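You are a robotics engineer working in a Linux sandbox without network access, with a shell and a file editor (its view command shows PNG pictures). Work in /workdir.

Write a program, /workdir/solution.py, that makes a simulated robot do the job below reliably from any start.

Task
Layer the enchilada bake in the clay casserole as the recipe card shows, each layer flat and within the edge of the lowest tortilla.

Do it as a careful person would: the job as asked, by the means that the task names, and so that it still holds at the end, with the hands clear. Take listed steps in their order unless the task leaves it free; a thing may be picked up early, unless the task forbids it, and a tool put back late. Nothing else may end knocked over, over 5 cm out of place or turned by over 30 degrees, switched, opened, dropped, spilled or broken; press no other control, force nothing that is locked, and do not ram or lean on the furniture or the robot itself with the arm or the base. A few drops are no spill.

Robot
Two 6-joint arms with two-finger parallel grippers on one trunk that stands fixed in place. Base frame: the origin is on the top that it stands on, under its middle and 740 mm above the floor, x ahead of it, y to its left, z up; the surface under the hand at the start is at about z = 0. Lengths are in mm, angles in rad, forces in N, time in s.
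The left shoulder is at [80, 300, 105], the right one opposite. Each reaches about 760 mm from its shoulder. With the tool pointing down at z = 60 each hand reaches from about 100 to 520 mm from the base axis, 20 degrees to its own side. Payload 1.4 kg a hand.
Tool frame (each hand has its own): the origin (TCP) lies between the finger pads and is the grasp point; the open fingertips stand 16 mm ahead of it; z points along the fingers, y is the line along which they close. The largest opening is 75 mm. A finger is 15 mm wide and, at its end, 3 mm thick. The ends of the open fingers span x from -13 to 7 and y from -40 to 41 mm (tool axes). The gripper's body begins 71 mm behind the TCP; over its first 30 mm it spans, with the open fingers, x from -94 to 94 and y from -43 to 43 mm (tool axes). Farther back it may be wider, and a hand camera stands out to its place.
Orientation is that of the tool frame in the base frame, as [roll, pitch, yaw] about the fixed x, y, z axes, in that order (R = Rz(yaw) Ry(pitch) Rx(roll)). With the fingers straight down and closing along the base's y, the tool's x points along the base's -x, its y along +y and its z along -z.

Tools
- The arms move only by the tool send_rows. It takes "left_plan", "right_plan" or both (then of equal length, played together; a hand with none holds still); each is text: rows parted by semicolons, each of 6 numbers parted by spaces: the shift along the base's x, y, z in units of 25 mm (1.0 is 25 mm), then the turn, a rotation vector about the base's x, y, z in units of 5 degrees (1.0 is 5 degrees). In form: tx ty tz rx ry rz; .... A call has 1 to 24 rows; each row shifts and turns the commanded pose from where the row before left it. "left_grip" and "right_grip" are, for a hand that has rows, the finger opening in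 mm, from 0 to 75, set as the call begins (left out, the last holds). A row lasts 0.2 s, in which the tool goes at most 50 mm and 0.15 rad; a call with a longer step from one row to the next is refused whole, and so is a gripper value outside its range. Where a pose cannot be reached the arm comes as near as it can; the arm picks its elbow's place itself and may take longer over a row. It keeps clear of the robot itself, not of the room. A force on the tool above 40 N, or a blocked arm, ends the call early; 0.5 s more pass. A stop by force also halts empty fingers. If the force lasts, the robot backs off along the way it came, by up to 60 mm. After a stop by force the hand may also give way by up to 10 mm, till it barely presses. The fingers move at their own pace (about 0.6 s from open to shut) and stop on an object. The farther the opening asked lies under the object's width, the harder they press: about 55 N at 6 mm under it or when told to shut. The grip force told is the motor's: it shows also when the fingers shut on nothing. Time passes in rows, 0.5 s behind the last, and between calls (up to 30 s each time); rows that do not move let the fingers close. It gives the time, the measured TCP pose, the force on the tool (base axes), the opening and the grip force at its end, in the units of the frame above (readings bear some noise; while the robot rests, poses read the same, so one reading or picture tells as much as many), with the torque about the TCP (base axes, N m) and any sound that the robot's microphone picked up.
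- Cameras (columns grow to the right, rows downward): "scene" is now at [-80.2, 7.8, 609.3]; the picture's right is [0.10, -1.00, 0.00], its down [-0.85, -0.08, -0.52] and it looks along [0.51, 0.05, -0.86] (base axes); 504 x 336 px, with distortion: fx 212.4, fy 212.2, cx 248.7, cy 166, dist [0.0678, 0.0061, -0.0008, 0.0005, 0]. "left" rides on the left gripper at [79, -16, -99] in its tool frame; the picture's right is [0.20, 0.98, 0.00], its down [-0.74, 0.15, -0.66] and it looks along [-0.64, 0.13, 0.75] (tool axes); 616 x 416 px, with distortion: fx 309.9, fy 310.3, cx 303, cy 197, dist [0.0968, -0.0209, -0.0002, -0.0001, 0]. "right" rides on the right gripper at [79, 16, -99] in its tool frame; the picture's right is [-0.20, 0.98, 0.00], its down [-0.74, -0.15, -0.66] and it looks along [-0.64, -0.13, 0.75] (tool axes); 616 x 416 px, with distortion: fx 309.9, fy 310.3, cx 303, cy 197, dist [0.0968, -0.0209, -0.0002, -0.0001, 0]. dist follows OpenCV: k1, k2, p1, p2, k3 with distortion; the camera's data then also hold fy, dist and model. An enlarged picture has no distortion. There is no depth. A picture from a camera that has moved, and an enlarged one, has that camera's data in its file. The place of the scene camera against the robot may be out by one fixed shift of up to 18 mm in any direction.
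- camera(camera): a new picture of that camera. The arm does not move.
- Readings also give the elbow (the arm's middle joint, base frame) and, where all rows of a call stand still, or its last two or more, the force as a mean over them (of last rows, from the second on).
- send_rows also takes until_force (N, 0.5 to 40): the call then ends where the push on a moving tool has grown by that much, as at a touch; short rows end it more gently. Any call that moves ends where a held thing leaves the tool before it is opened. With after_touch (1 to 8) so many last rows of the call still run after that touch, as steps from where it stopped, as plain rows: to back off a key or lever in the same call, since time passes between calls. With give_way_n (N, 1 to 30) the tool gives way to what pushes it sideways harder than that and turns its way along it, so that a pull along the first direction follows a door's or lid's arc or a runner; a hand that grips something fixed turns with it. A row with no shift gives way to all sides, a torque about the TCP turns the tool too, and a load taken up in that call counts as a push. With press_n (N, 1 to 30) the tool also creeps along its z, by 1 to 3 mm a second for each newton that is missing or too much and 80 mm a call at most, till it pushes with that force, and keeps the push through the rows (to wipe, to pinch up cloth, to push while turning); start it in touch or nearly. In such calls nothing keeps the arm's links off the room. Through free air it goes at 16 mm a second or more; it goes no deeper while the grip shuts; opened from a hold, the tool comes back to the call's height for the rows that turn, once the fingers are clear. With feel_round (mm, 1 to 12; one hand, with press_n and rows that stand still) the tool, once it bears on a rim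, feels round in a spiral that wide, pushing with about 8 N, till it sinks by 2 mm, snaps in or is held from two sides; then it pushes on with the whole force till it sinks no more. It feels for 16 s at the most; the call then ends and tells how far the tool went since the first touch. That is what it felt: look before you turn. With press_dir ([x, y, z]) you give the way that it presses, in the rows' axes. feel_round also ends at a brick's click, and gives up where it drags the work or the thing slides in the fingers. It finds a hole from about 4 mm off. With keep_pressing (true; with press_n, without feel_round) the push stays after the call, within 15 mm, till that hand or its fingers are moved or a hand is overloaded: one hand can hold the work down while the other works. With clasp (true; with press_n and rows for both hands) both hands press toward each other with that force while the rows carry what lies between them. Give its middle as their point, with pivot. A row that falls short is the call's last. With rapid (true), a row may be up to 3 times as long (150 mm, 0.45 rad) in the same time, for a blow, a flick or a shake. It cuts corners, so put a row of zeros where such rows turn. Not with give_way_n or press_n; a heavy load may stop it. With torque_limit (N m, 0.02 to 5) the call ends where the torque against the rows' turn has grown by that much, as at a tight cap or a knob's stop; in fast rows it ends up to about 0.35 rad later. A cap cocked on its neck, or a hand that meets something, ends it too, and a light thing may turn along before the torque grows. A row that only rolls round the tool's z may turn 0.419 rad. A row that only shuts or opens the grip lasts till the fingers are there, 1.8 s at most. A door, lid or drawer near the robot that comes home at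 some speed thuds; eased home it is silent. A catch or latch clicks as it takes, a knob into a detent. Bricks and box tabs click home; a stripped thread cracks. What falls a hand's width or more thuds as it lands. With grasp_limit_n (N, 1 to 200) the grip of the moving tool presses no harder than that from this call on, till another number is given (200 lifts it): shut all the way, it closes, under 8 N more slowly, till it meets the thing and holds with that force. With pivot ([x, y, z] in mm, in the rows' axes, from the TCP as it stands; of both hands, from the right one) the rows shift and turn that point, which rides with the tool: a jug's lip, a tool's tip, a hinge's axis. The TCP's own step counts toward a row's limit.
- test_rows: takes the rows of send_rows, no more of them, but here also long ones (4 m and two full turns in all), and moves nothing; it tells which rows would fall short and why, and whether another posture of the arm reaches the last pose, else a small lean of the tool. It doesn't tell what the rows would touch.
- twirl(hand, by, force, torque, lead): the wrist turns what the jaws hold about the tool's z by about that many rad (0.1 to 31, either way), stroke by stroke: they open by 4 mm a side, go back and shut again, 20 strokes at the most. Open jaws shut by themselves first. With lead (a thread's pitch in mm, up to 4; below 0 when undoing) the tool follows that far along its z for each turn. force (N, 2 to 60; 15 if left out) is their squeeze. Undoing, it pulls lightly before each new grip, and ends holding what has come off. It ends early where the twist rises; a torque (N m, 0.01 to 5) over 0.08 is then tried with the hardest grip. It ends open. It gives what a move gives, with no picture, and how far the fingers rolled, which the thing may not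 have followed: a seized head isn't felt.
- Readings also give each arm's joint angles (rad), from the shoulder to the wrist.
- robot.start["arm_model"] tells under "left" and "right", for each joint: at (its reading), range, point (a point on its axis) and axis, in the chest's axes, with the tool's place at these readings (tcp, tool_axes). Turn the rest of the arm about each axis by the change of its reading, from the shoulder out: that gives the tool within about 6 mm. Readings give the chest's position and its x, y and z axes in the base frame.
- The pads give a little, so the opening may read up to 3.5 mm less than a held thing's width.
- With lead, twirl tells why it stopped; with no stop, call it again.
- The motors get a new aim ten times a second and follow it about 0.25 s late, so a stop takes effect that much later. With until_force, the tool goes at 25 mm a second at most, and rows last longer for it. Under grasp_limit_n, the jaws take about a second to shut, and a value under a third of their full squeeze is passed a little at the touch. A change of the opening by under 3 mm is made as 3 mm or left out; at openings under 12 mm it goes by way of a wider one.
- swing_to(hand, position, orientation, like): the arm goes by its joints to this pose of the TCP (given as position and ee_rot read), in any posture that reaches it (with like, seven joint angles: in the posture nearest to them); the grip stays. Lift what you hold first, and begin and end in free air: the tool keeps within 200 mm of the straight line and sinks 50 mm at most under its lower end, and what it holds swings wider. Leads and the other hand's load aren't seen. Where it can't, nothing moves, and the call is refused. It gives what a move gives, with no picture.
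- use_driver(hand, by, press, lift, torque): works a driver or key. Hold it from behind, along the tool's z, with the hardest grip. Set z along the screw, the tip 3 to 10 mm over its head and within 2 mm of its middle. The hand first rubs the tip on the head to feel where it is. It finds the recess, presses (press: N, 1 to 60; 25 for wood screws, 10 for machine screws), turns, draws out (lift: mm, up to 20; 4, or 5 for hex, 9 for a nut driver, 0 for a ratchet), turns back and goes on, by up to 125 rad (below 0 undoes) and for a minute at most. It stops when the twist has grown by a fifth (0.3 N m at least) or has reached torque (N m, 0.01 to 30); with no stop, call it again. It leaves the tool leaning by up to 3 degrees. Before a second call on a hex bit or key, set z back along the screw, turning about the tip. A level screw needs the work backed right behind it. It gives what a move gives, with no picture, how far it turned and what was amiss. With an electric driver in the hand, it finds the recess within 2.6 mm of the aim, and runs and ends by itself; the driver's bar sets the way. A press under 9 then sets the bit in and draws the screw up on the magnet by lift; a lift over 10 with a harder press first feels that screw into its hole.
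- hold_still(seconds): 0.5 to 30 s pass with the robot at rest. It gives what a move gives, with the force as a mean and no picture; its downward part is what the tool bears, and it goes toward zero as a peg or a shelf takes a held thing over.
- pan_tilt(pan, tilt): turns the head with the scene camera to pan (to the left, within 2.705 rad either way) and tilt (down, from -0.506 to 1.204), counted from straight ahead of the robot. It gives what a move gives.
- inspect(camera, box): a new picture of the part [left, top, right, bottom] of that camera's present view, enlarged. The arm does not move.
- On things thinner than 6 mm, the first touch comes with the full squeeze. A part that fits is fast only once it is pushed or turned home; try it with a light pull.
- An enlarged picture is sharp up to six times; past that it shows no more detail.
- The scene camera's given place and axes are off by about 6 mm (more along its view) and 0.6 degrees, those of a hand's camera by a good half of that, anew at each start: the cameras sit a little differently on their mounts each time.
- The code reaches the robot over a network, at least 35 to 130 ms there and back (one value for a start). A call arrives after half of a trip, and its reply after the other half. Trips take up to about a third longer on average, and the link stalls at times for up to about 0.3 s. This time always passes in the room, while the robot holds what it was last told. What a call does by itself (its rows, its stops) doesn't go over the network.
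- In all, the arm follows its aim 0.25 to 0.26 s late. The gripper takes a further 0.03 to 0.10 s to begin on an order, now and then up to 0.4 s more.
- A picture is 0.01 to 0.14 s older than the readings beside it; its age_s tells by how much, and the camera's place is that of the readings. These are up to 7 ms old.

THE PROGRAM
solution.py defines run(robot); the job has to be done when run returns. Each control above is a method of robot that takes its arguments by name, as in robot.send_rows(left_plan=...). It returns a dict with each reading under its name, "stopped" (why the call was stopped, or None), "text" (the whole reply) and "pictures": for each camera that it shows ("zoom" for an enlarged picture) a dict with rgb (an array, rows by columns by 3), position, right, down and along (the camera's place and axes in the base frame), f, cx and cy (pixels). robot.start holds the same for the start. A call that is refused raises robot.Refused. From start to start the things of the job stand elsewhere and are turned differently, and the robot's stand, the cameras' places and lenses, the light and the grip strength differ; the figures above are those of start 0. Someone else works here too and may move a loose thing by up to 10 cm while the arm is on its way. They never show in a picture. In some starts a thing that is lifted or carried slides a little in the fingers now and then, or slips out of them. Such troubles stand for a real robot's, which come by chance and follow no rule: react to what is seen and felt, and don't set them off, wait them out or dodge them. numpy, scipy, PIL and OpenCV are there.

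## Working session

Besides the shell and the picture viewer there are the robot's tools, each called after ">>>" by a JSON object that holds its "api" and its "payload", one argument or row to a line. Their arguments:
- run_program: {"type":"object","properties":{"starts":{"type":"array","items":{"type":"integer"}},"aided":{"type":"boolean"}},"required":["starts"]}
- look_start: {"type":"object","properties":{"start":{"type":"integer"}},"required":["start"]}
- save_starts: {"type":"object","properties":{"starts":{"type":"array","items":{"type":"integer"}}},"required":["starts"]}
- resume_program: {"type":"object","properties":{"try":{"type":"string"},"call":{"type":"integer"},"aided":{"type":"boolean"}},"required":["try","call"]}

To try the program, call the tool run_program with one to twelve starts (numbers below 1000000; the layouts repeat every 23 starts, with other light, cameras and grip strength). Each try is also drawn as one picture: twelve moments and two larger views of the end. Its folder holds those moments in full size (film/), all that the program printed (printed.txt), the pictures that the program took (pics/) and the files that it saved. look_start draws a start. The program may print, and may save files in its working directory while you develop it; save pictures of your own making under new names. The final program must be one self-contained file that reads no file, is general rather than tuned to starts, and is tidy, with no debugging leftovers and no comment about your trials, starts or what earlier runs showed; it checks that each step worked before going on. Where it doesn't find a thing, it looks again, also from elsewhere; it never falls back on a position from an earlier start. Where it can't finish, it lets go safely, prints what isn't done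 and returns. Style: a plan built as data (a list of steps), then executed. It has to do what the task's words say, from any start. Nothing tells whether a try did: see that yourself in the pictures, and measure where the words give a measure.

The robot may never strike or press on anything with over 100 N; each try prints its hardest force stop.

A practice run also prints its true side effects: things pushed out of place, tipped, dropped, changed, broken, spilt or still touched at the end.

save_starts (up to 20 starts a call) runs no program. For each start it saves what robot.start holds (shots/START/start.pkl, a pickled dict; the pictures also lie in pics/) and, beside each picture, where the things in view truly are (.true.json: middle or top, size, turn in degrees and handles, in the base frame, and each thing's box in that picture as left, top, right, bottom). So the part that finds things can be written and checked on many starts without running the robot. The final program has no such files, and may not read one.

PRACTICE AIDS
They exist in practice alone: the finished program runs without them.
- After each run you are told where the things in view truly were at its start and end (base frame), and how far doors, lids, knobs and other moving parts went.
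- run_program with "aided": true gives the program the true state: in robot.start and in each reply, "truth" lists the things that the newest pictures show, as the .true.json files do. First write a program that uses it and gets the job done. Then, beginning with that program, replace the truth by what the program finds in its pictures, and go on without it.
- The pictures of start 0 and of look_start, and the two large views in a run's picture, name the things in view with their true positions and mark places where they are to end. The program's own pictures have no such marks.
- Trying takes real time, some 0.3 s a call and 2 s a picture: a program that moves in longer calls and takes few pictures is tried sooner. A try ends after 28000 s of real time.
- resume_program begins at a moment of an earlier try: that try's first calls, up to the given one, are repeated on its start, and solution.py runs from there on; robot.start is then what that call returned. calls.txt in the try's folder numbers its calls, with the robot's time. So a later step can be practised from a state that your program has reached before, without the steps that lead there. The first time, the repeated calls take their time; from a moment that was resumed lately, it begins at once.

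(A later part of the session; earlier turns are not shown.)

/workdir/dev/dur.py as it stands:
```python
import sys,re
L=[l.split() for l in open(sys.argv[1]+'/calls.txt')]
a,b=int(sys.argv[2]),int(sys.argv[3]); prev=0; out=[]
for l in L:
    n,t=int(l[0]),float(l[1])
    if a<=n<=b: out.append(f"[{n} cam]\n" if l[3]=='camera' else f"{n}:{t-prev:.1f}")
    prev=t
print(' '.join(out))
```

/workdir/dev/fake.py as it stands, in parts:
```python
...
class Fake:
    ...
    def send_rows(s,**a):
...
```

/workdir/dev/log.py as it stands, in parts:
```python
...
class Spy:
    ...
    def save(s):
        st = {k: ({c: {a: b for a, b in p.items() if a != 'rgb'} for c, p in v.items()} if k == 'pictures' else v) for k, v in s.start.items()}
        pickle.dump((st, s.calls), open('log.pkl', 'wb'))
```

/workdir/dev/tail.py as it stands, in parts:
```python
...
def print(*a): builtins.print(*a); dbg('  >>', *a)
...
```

>>> {"api": "resume_program", "payload": {
  "try": "035_start95",
  "call": 146
}}

```text
start 95: the program ran to its end; ended at 283 s after 48 calls; force stops 0; side effects: bake mushroom is still touched; picture: runs/046_start95/film.png
truly, at the start (base frame, mm): sauced tortilla middle [245.0, 19.0, 19.0], its own corners [[301.0, -21.0, 18.0], [284.0, 75.0, 19.0], [188.0, 59.0, 19.0], [205.0, -38.0, 19.0]], 100% lying open; sauced tortilla middle [217.0, 182.0, 19.0], its own corners [[285.0, 177.0, 19.0], [222.0, 250.0, 19.0], [148.0, 187.0, 19.0], [212.0, 113.0, 19.0]], 100% lying open; sauced tortilla middle [377.0, 125.0, 19.0], its own corners [[439.0, 157.0, 19.0], [346.0, 186.0, 19.0], [316.0, 95.0, 19.0], [408.0, 63.0, 19.0]], 100% lying open; cheese slice middle [155.0, -436.0, 19.0], its own corners [[185.0, -483.0, 19.0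], [202.0, -406.0, 19.0], [125.0, -389.0, 19.0], [108.0, -467.0, 19.0]], 100% lying open; cheese slice middle [127.0, -565.0, 19.0], its own corners [[174.0, -596.0, 19.0], [157.0, -519.0, 19.0], [80.0, -534.0, 19.0], [96.0, -613.0, 19.0]], 100% lying open; cheese slice middle [99.0, -694.0, 19.0], its own corners [[155.0, -703.0, 19.0], [108.0, -640.0, 19.0], [45.0, -685.0, 19.0], [90.0, -750.0, 19.0]], 100% lying open; mushroom slice middle [422.0, -748.0, 5.0], turned -170.0 degrees; mushroom slice middle [611.0, -557.0, 5.0], turned -108.0 degrees; mushroom slice middle [487.0, -560.0, 13.0], turned -158.0 degrees; onion slice middle [467.0, -618.0, 13.0], turned -9.0 degrees; onion slice middle [304.0, -752.0, 5.0], turned -101.0 degrees; onion slice middle [362.0, -583.0, 13.0], turned -33.0 degrees; jalapeno ring middle [423.0, -372.0, 5.0], turned 113.0 degrees; jalapeno ring middle [609.0, -460.0, 5.0], turned -85.0 degrees; jalapeno ring middle [496.0, -675.0, 13.0], turned -140.0 degrees; clay casserole middle [252.0, -216.0, 22.0], turned -92.0 degrees
truly, at the end (base frame, mm): sauced tortilla middle [250.0, -225.0, 8.0], its own corners [[312.0, -255.0, 8.0], [280.0, -163.0, 8.0], [187.0, -195.0, 8.0], [220.0, -287.0, 8.0]], 100% lying open; sauced tortilla middle [217.0, 183.0, 19.0], its own corners [[286.0, 178.0, 19.0], [222.0, 251.0, 19.0], [148.0, 188.0, 19.0], [212.0, 113.0, 19.0]], 100% lying open; sauced tortilla middle [377.0, 126.0, 19.0], its own corners [[440.0, 158.0, 19.0], [347.0, 187.0, 19.0], [316.0, 95.0, 19.0], [409.0, 64.0, 19.0]], 100% lying open; cheese slice middle [156.0, -437.0, 19.0], its own corners [[186.0, -483.0, 19.0], [203.0, -406.0, 19.0], [125.0, -389.0, 19.0], [109.0, -467.0, 19.0]], 100% lying open; cheese slice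 middle [250.0, -220.0, 10.0], its own corners [[303.0, -201.0, 10.0], [232.0, -168.0, 10.0], [197.0, -239.0, 13.0], [269.0, -273.0, 10.0]], 100% lying open; cheese slice middle [101.0, -695.0, 19.0], its own corners [[157.0, -704.0, 19.0], [110.0, -640.0, 19.0], [47.0, -686.0, 19.0], [92.0, -751.0, 19.0]], 100% lying open; mushroom slice middle [422.0, -748.0, 5.0], turned -170.0 degrees; mushroom slice middle [611.0, -557.0, 5.0], turned -108.0 degrees; mushroom slice middle [487.0, -565.0, 13.0], turned -154.0 degrees; onion slice middle [467.0, -618.0, 13.0], turned -9.0 degrees; onion slice middle [304.0, -752.0, 5.0], turned -101.0 degrees; onion slice middle [362.0, -583.0, 13.0], turned -33.0 degrees; jalapeno ring middle [423.0, -372.0, 5.0], turned 113.0 degrees; jalapeno ring middle [609.0, -460.0, 5.0], turned -85.0 degrees; jalapeno ring middle [496.0, -675.0, 13.0], turned -140.0 degrees; clay casserole middle [252.0, -216.0, 22.0], turned -92.0 degrees
after 1.1:32.2/5.3 2.1:32.2/5.2
51 0 4.5 1 1.3:36.4/4.8 2.4:32.5/4.7 3.4:32.5/4.5
51 0 4.5 2 1.2:36.8/4.0 2.3:32.9/4.3 3.3:32.9/4.2
51 0 4.5 3 1.3:37.1/9.4 2.3:32.5/5.0 3.4:32.5/4.6
51 0 4.5 4 1.5:35.3/2.1 2.5:32.2/5.4 3.6:32.2/5.5
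51 0 4.5 5 1.6:35.7/2.0 2.6:32.5/4.8 3.7:32.5/5.0
51 0 4.5 6 1.8:33.9/2.8 2.8:33.9/3.7 3.9:33.9/3.3
38 0 4.5 1 1.2:31.8/6.3 2.3:31.8/6.8 3.3:31.8/7.1
38 0 4.5 2 1.5:32.9/13.5 2.5:31.5/6.5 3.5:31.5/6.4
38 0 4.5 3 1.2:32.9/4.8 2.2:32.9/4.7 3.3:32.9/4.4
38 0 4.5 4 1.9:30.4/8.0 3.0:30.4/7.5
38 0 4.5 5 1.6:33.2/3.0 2.7:33.2/3.8 3.7:33.2/3.1
38 0 4.5 6 1.7:33.2/2.8 2.8:33.2/3.2
```

```bash
cd /workdir && cat > solution.py <<'E'
def run(robot):
    Z = "0 0 0 0 0 0"
    def fmt(r): return "%.1f/%.1f%s" % (r["right_gripper_width"], r["right_gripper_force"], "!" if r["stopped"] else "")
    for lim in (200, 4.5, 200, 8):
        L = []; ask = 39.5
        while ask > 31:
            robot.send_rows(right_plan=Z, right_grip=ask + 6, grasp_limit_n=lim)
            r = robot.send_rows(right_plan=Z + ";" + Z, right_grip=ask)
            L.append("%.1f:%s" % (ask, fmt(r)))
            if r["right_gripper_force"] > 2:
                L.append("(" + fmt(robot.send_rows(right_plan=Z)) + ")")
            if r["right_gripper_force"] > 9: break
            ask -= 0.5
        print(lim, " ".join(L))
E
```

```text
(no output)
```

>>> {"api": "resume_program", "payload": {
  "try": "035_start95",
  "call": 146
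}}

```text
start 95: the program ran to its end; ended at 376 s after 143 calls; force stops 0; side effects: bake mushroom broken; picture: runs/047_start95/film.png
truly, at the start (base frame, mm): sauced tortilla middle [245.0, 19.0, 19.0], its own corners [[301.0, -21.0, 18.0], [284.0, 75.0, 19.0], [188.0, 59.0, 19.0], [205.0, -38.0, 19.0]], 100% lying open; sauced tortilla middle [217.0, 182.0, 19.0], its own corners [[285.0, 177.0, 19.0], [222.0, 250.0, 19.0], [148.0, 187.0, 19.0], [212.0, 113.0, 19.0]], 100% lying open; sauced tortilla middle [377.0, 125.0, 19.0], its own corners [[439.0, 157.0, 19.0], [346.0, 186.0, 19.0], [316.0, 95.0, 19.0], [408.0, 63.0, 19.0]], 100% lying open; cheese slice middle [155.0, -436.0, 19.0], its own corners [[185.0, -483.0, 19.0], [202.0, -406.0, 19.0], [125.0, -389.0, 19.0], [108.0, -467.0, 19.0]], 100% lying open; cheese slice middle [127.0, -565.0, 19.0], its own corners [[174.0, -596.0, 19.0], [157.0, -519.0, 19.0], [80.0, -534.0, 19.0], [96.0, -613.0, 19.0]], 100% lying open; cheese slice middle [99.0, -694.0, 19.0], its own corners [[155.0, -703.0, 19.0], [108.0, -640.0, 19.0], [45.0, -685.0, 19.0], [90.0, -750.0, 19.0]], 100% lying open; mushroom slice middle [422.0, -748.0, 5.0], turned -170.0 degrees; mushroom slice middle [611.0, -557.0, 5.0], turned -108.0 degrees; mushroom slice middle [487.0, -560.0, 13.0], turned -158.0 degrees; onion slice middle [467.0, -618.0, 13.0], turned -9.0 degrees; onion slice middle [304.0, -752.0, 5.0], turned -101.0 degrees; onion slice middle [362.0, -583.0, 13.0], turned -33.0 degrees; jalapeno ring middle [423.0, -372.0, 5.0], turned 113.0 degrees; jalapeno ring middle [609.0, -460.0, 5.0], turned -85.0 degrees; jalapeno ring middle [496.0, -675.0, 13.0], turned -140.0 degrees; clay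 casserole middle [252.0, -216.0, 22.0], turned -92.0 degrees
truly, at the end (base frame, mm): sauced tortilla middle [250.0, -225.0, 8.0], its own corners [[312.0, -255.0, 8.0], [280.0, -163.0, 8.0], [187.0, -195.0, 8.0], [220.0, -287.0, 8.0]], 100% lying open; sauced tortilla middle [217.0, 183.0, 19.0], its own corners [[286.0, 178.0, 19.0], [222.0, 251.0, 19.0], [148.0, 188.0, 19.0], [212.0, 113.0, 19.0]], 100% lying open; sauced tortilla middle [377.0, 126.0, 19.0], its own corners [[440.0, 158.0, 19.0], [347.0, 187.0, 19.0], [316.0, 95.0, 19.0], [409.0, 64.0, 19.0]], 100% lying open; cheese slice middle [156.0, -437.0, 19.0], its own corners [[186.0, -483.0, 19.0], [203.0, -406.0, 19.0], [125.0, -389.0, 19.0], [109.0, -467.0, 19.0]], 100% lying open; cheese slice middle [250.0, -220.0, 10.0], its own corners [[303.0, -201.0, 10.0], [232.0, -168.0, 10.0], [197.0, -239.0, 13.0], [269.0, -273.0, 10.0]], 100% lying open; cheese slice middle [101.0, -695.0, 19.0], its own corners [[157.0, -704.0, 19.0], [110.0, -640.0, 19.0], [47.0, -686.0, 19.0], [92.0, -751.0, 19.0]], 100% lying open; mushroom slice middle [422.0, -748.0, 5.0], turned -170.0 degrees; mushroom slice middle [611.0, -557.0, 5.0], turned -108.0 degrees; mushroom slice middle [487.0, -562.0, 13.0], turned -155.0 degrees; onion slice middle [467.0, -618.0, 13.0], turned -9.0 degrees; onion slice middle [304.0, -752.0, 5.0], turned -101.0 degrees; onion slice middle [361.0, -583.0, 13.0], turned -33.0 degrees; jalapeno ring middle [423.0, -372.0, 5.0], turned 113.0 degrees; jalapeno ring middle [609.0, -460.0, 5.0], turned -85.0 degrees; jalapeno ring middle [495.0, -676.0, 13.0], turned -140.0 degrees; clay casserole middle [252.0, -216.0, 22.0], turned -92.0 degrees
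200 39.5:39.5/0.0 39.0:38.5/0.1 38.5:38.5/0.3 38.0:37.8/0.5 37.5:36.0/1.6 37.0:37.4/0.0 36.5:36.4/0.7 36.0:34.3/1.3 35.5:35.3/0.8 35.0:33.2/2.1 (33.2/2.4) 34.5:34.6/1.0 34.0:33.9/1.4 33.5:31.8/3.6! (31.8/3.2) 33.0:32.5/2.6! (32.5/2.4) 32.5:31.8/3.0! (31.8/3.4) 32.0:30.1/5.5! (31.1/4.1) 31.5:31.8/3.6! (31.8/3.3)
4.5 39.5:39.9/0.1 39.0:37.8/0.0 38.5:37.8/0.1 38.0:36.8/0.4 37.5:37.1/0.6 37.0:37.1/0.8 36.5:36.0/0.4 36.0:35.3/0.5 35.5:34.6/1.5 35.0:33.2/1.9 34.5:33.9/1.1 34.0:34.3/1.4 33.5:33.2/0.0 33.0:32.5/0.5 32.5:31.8/1.4 32.0:32.2/1.3! 31.5:31.5/0.7!
200 39.5:39.5/0.1 39.0:39.5/0.0 38.5:38.5/0.0 38.0:38.5/0.2 37.5:37.4/0.1 37.0:37.4/0.1 36.5:36.4/0.1 36.0:36.4/0.0 35.5:35.3/0.0 35.0:35.3/0.1 34.5:34.3/0.1 34.0:34.3/0.1 33.5:33.6/0.7 33.0:32.5/0.9 32.5:32.5/8.5 (32.5/0.8) 32.0:33.2/0.0 31.5:31.1/0.8
8 39.5:39.5/0.1 39.0:40.6/0.0 38.5:38.8/0.1 38.0:37.1/0.1 37.5:38.8/0.0 37.0:36.0/0.1 36.5:38.1/0.1 36.0:35.0/0.1 35.5:37.1/0.0 35.0:35.3/0.0 34.5:36.0/0.1 34.0:34.3/0.0 33.5:33.6/0.0 33.0:32.5/1.2 32.5:32.2/0.1 32.0:31.1/0.8 31.5:33.2/0.1
```

```bash
cd /workdir && cp old/final_v2.py solution.py && cmp solution.py runs/035_start105/solution.py && cat src/p*.py | cmp - solution.py && python -m py_compile solution.py && echo restored
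cat > dev/inner.py <<'E'
"""Montage of the last right-hand pictures before the left hand takes over."""
import sys,glob,numpy as np,cv2
from PIL import Image,ImageDraw
tiles=[]
for d in sorted(glob.glob(f'/workdir/runs/{sys.argv[1]}_start*')):
    F=sorted((f for f in glob.glob(d+'/pics/*.png') if 'scene' not in f),key=lambda p:int(p.split('/')[-1].split('_')[0]))
    T=[a for a,b in zip(F,F[1:]) if 'right' in a and 'left' in b][-2:]
    for f in T:
        im=Image.open(f).convert('RGB'); a=np.asarray(im).astype(float)
        red=((a[...,0]>2.0*a[...,1])&(a[...,0]>70)).astype(np.float32)
        b=cv2.GaussianBlur(red,(0,0),60); y,x=np.unravel_index(b.argmax(),b.shape)
        ys,xs=np.nonzero(red*(np.hypot(*np.meshgrid(np.arange(616)-x,np.arange(416)-y))<220))
        if len(xs): x,y=(np.percentile(xs,2)+np.percentile(xs,98))/2,(np.percentile(ys,2)+np.percentile(ys,98))/2
        t=im.crop((int(x-125),int(y-115),int(x+125),int(y+115))); ImageDraw.Draw(t).text((3,3),d.split('_')[-1]+' '+f.split('/')[-1][:3],fill=(255,255,255)); tiles.append(t)
W=6; M=Image.new('RGB',(250*W,230*((len(tiles)+W-1)//W)))
for i,t in enumerate(tiles): M.paste(t,(250*(i%W),230*(i//W)))
M.save('/workdir/tmp/z1.png')
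E
python dev/inner.py 035
```

```text
restored
```

View /workdir/tmp/z1.png

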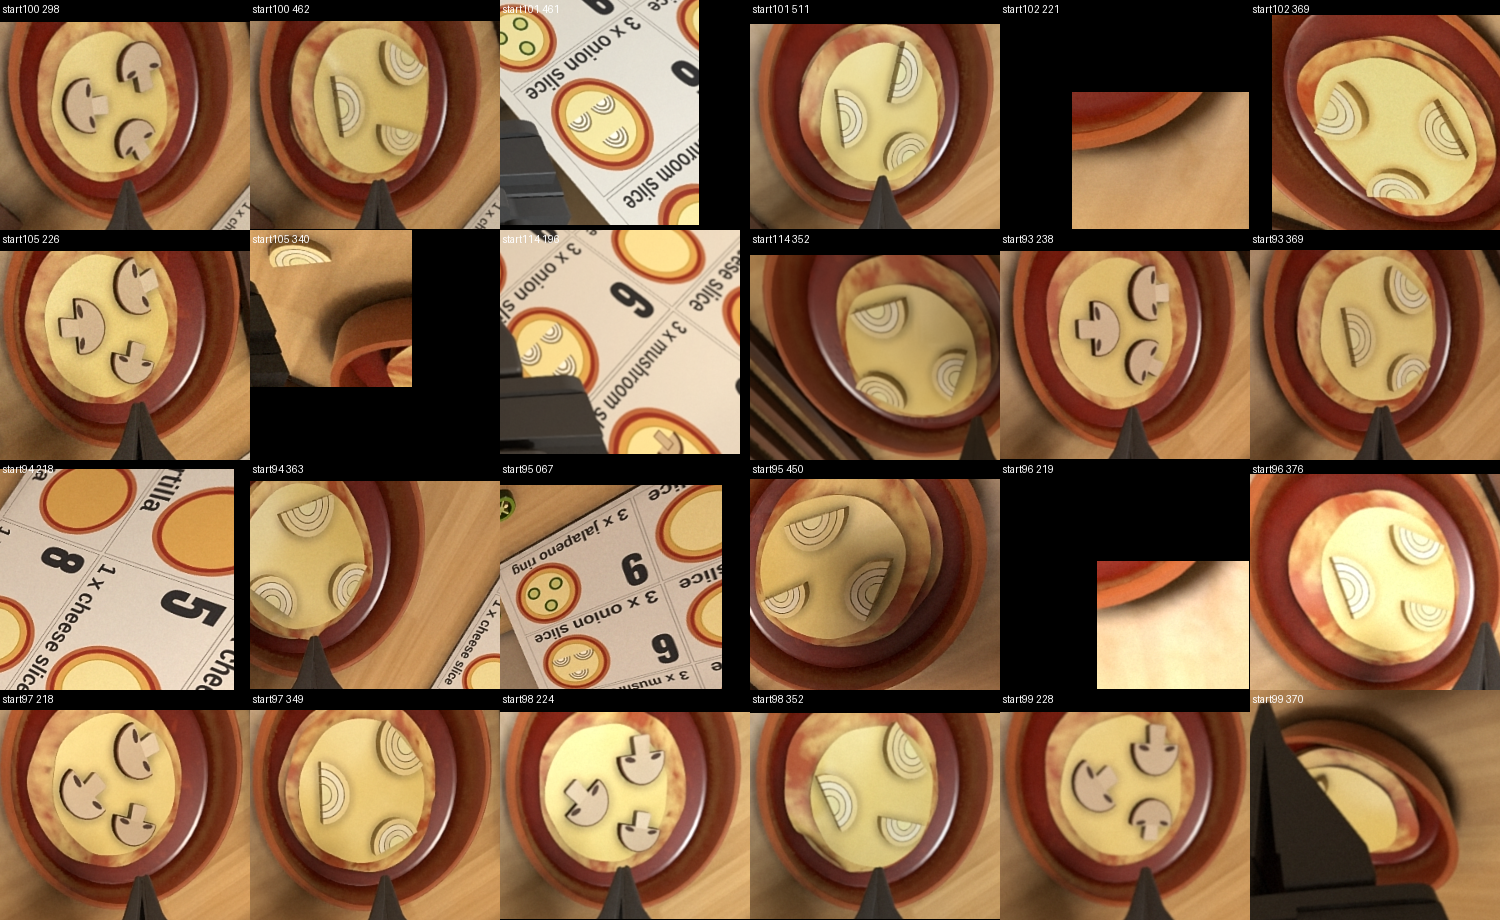

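```bash
cd /workdir && cat > dev/inner2.py <<'E'
import glob,numpy as np,cv2
from PIL import Image,ImageDraw
want={101:(250,420),102:(200,270),105:(340,420),114:(196,260),94:(200,270),95:(230,320),96:(200,270),99:(345,400)}
rows=[]
for s,(lo,hi) in want.items():
    c=[]
    for f in glob.glob(f'/workdir/runs/035_start{s}/pics/*.png'):
        n=int(f.split('/')[-1].split('_')[0])
        if not lo<=n<=hi or 'scene' in f: continue
        im=Image.open(f).convert('RGB'); a=np.asarray(im).astype(float)
        red=cv2.morphologyEx(((a[...,0]>2.0*a[...,1])&(a[...,0]>60)).astype(np.uint8),cv2.MORPH_OPEN,np.ones((5,5)))
        ys,xs=np.nonzero(red)
        if len(xs)<7000: continue
        hull=np.zeros_like(red); cv2.fillConvexPoly(hull,cv2.convexHull(np.c_[xs,ys]),1)
        dark=(a.max(2)<55)&(hull>0)&(red==0)
        cheese=((a[...,1]>0.78*a[...,0])&(a[...,2]<0.68*a[...,1])&(a[...,0]>110)&(hull>0)).sum()
        if dark.sum()>2500 or cheese<3500: continue
        x,y=(np.percentile(xs,2)+np.percentile(xs,98))/2,(np.percentile(ys,2)+np.percentile(ys,98))/2
        t=im.crop((int(x-125),int(y-115),int(x+125),int(y+115))); ImageDraw.Draw(t).text((3,3),f'{s} {n}',fill=(255,255,255)); c.append((n,t))
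    rows.append([t for n,t in sorted(c,key=lambda p:p[0])][-3:]); print(s,sorted(n for n,t in c))
M=Image.new('RGB',(1500,230*4))
for i,r in enumerate(rows):
    for j,t in enumerate(r): M.paste(t,(750*(i%2)+250*j,230*(i//2)))
M.save('/workdir/tmp/z1.png')
E
python dev/inner2.py
```

```text
101 [345, 372, 379]
102 []
105 [363]
114 []
94 [240]
95 [293]
96 [241]
99 [394]
```

View /workdir/tmp/z1.png

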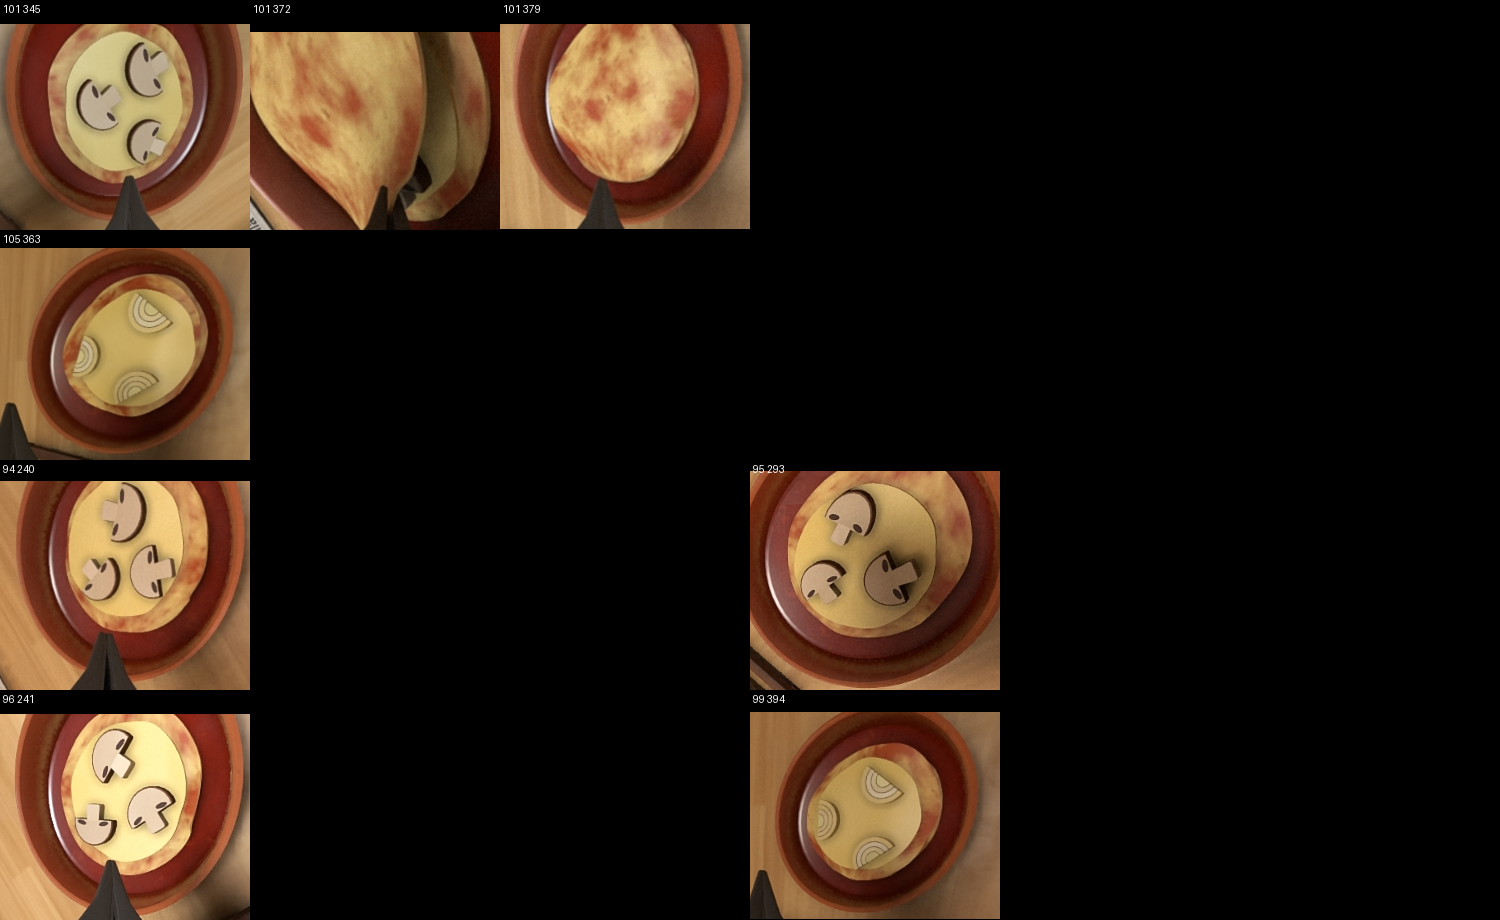

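```bash
cd /workdir && python - <<'E'
import glob
from PIL import Image,ImageDraw
rows=[]
for s,lo,hi in ((102,228,256),(114,205,232),(101,285,345)):
    F=sorted((f for f in glob.glob(f'runs/035_start{s}/pics/*.png') if lo<=int(f.split('/')[-1].split('_')[0])<=hi),key=lambda p:int(p.split('/')[-1].split('_')[0]))
    for f in F[:10] if s==101 else F[:5]:
        t=Image.open(f).convert('RGB').resize((308,208)); ImageDraw.Draw(t).text((3,3),f'{s} '+f.split('/')[-1][:9],fill=(255,255,255)); rows.append(t)
M=Image.new('RGB',(308*5,208*4))
for i,t in enumerate(rows): M.paste(t,(308*(i%5),208*(i//5)))
M.save('tmp/z1.png')
E
python dev/dur.py runs/035_start101 255 350
```

```text
255:4.2 256:1.2 257:1.8 258:6.1 259:1.2 260:0.8 [261 cam]
 262:3.6 263:0.8 [264 cam]
 265:7.9 266:1.0 267:0.8 [268 cam]
 269:1.7 270:1.4 271:1.4 272:2.8 273:1.4 274:1.4 275:1.4 276:1.4 277:0.8 278:1.8 279:4.4 280:0.8 [281 cam]
 282:6.2 283:0.8 [284 cam]
 285:1.4 286:1.4 287:1.4 288:1.6 289:1.4 290:1.4 291:1.4 292:1.4 293:2.0 294:1.4 295:5.7 296:0.8 [297 cam]
 298:1.9 299:1.5 300:1.2 301:1.8 302:3.9 303:0.8 [304 cam]
 305:4.6 306:3.0 307:0.8 [308 cam]
 309:3.4 310:0.8 [311 cam]
 312:4.3 313:1.2 314:0.8 [315 cam]
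 316:1.3 317:1.4 318:1.6 319:1.4 320:1.2 321:0.8 [322 cam]
 323:3.1 324:5.9 325:1.6 326:0.8 [327 cam]
 328:5.1 329:0.7 [330 cam]
 331:1.4 332:1.2 333:2.4 334:1.8 335:0.7 [336 cam]
 337:4.0 338:2.6 339:0.8 [340 cam]
 341:2.8 342:0.7 [343 cam]
 344:6.9 345:4.4 346:1.2 347:0.8 [348 cam]
 349:1.3 350:1.4
```

View /workdir/tmp/z1.png

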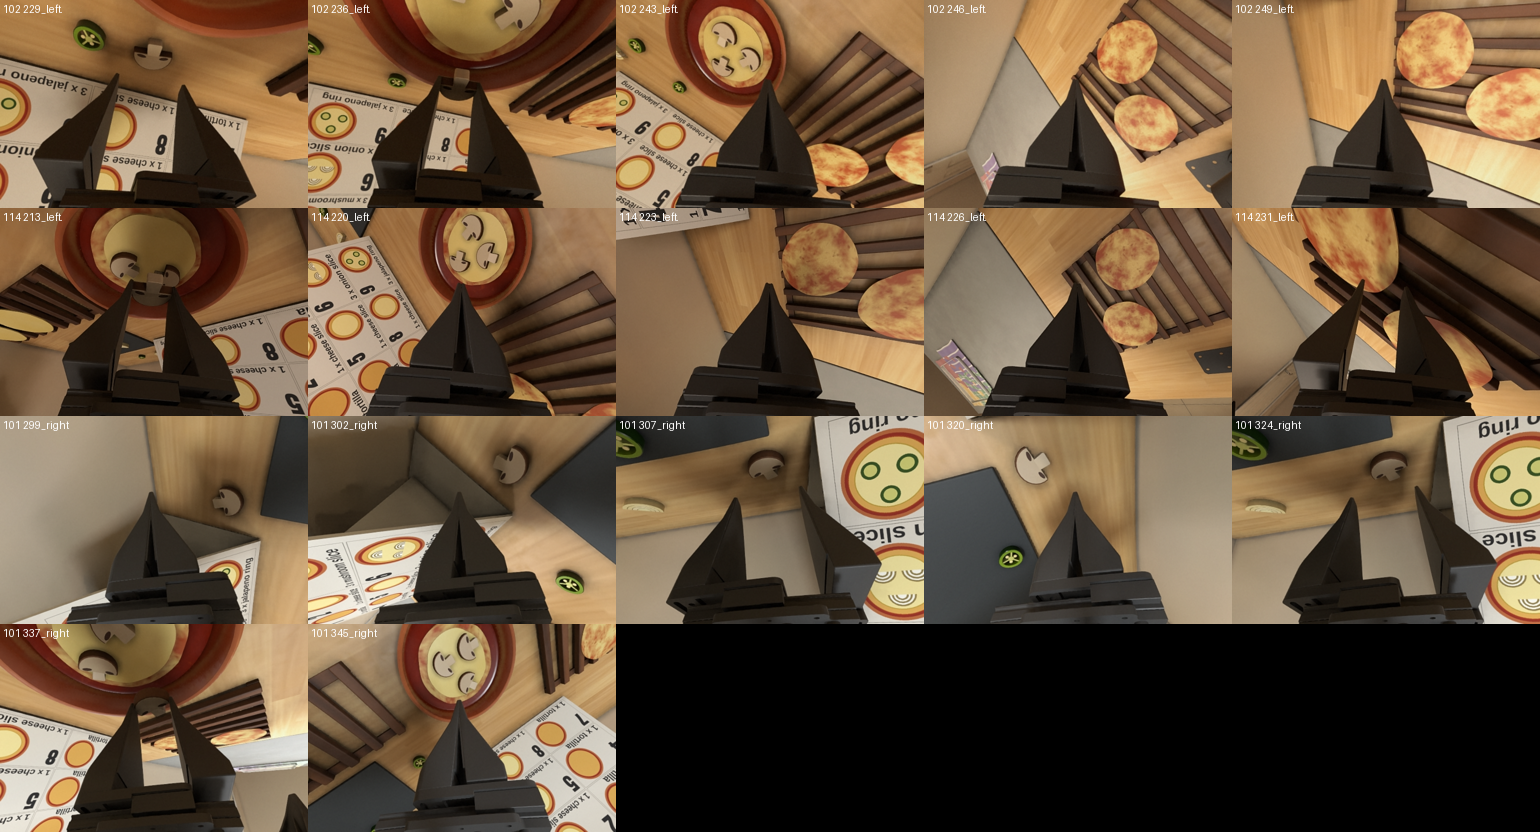

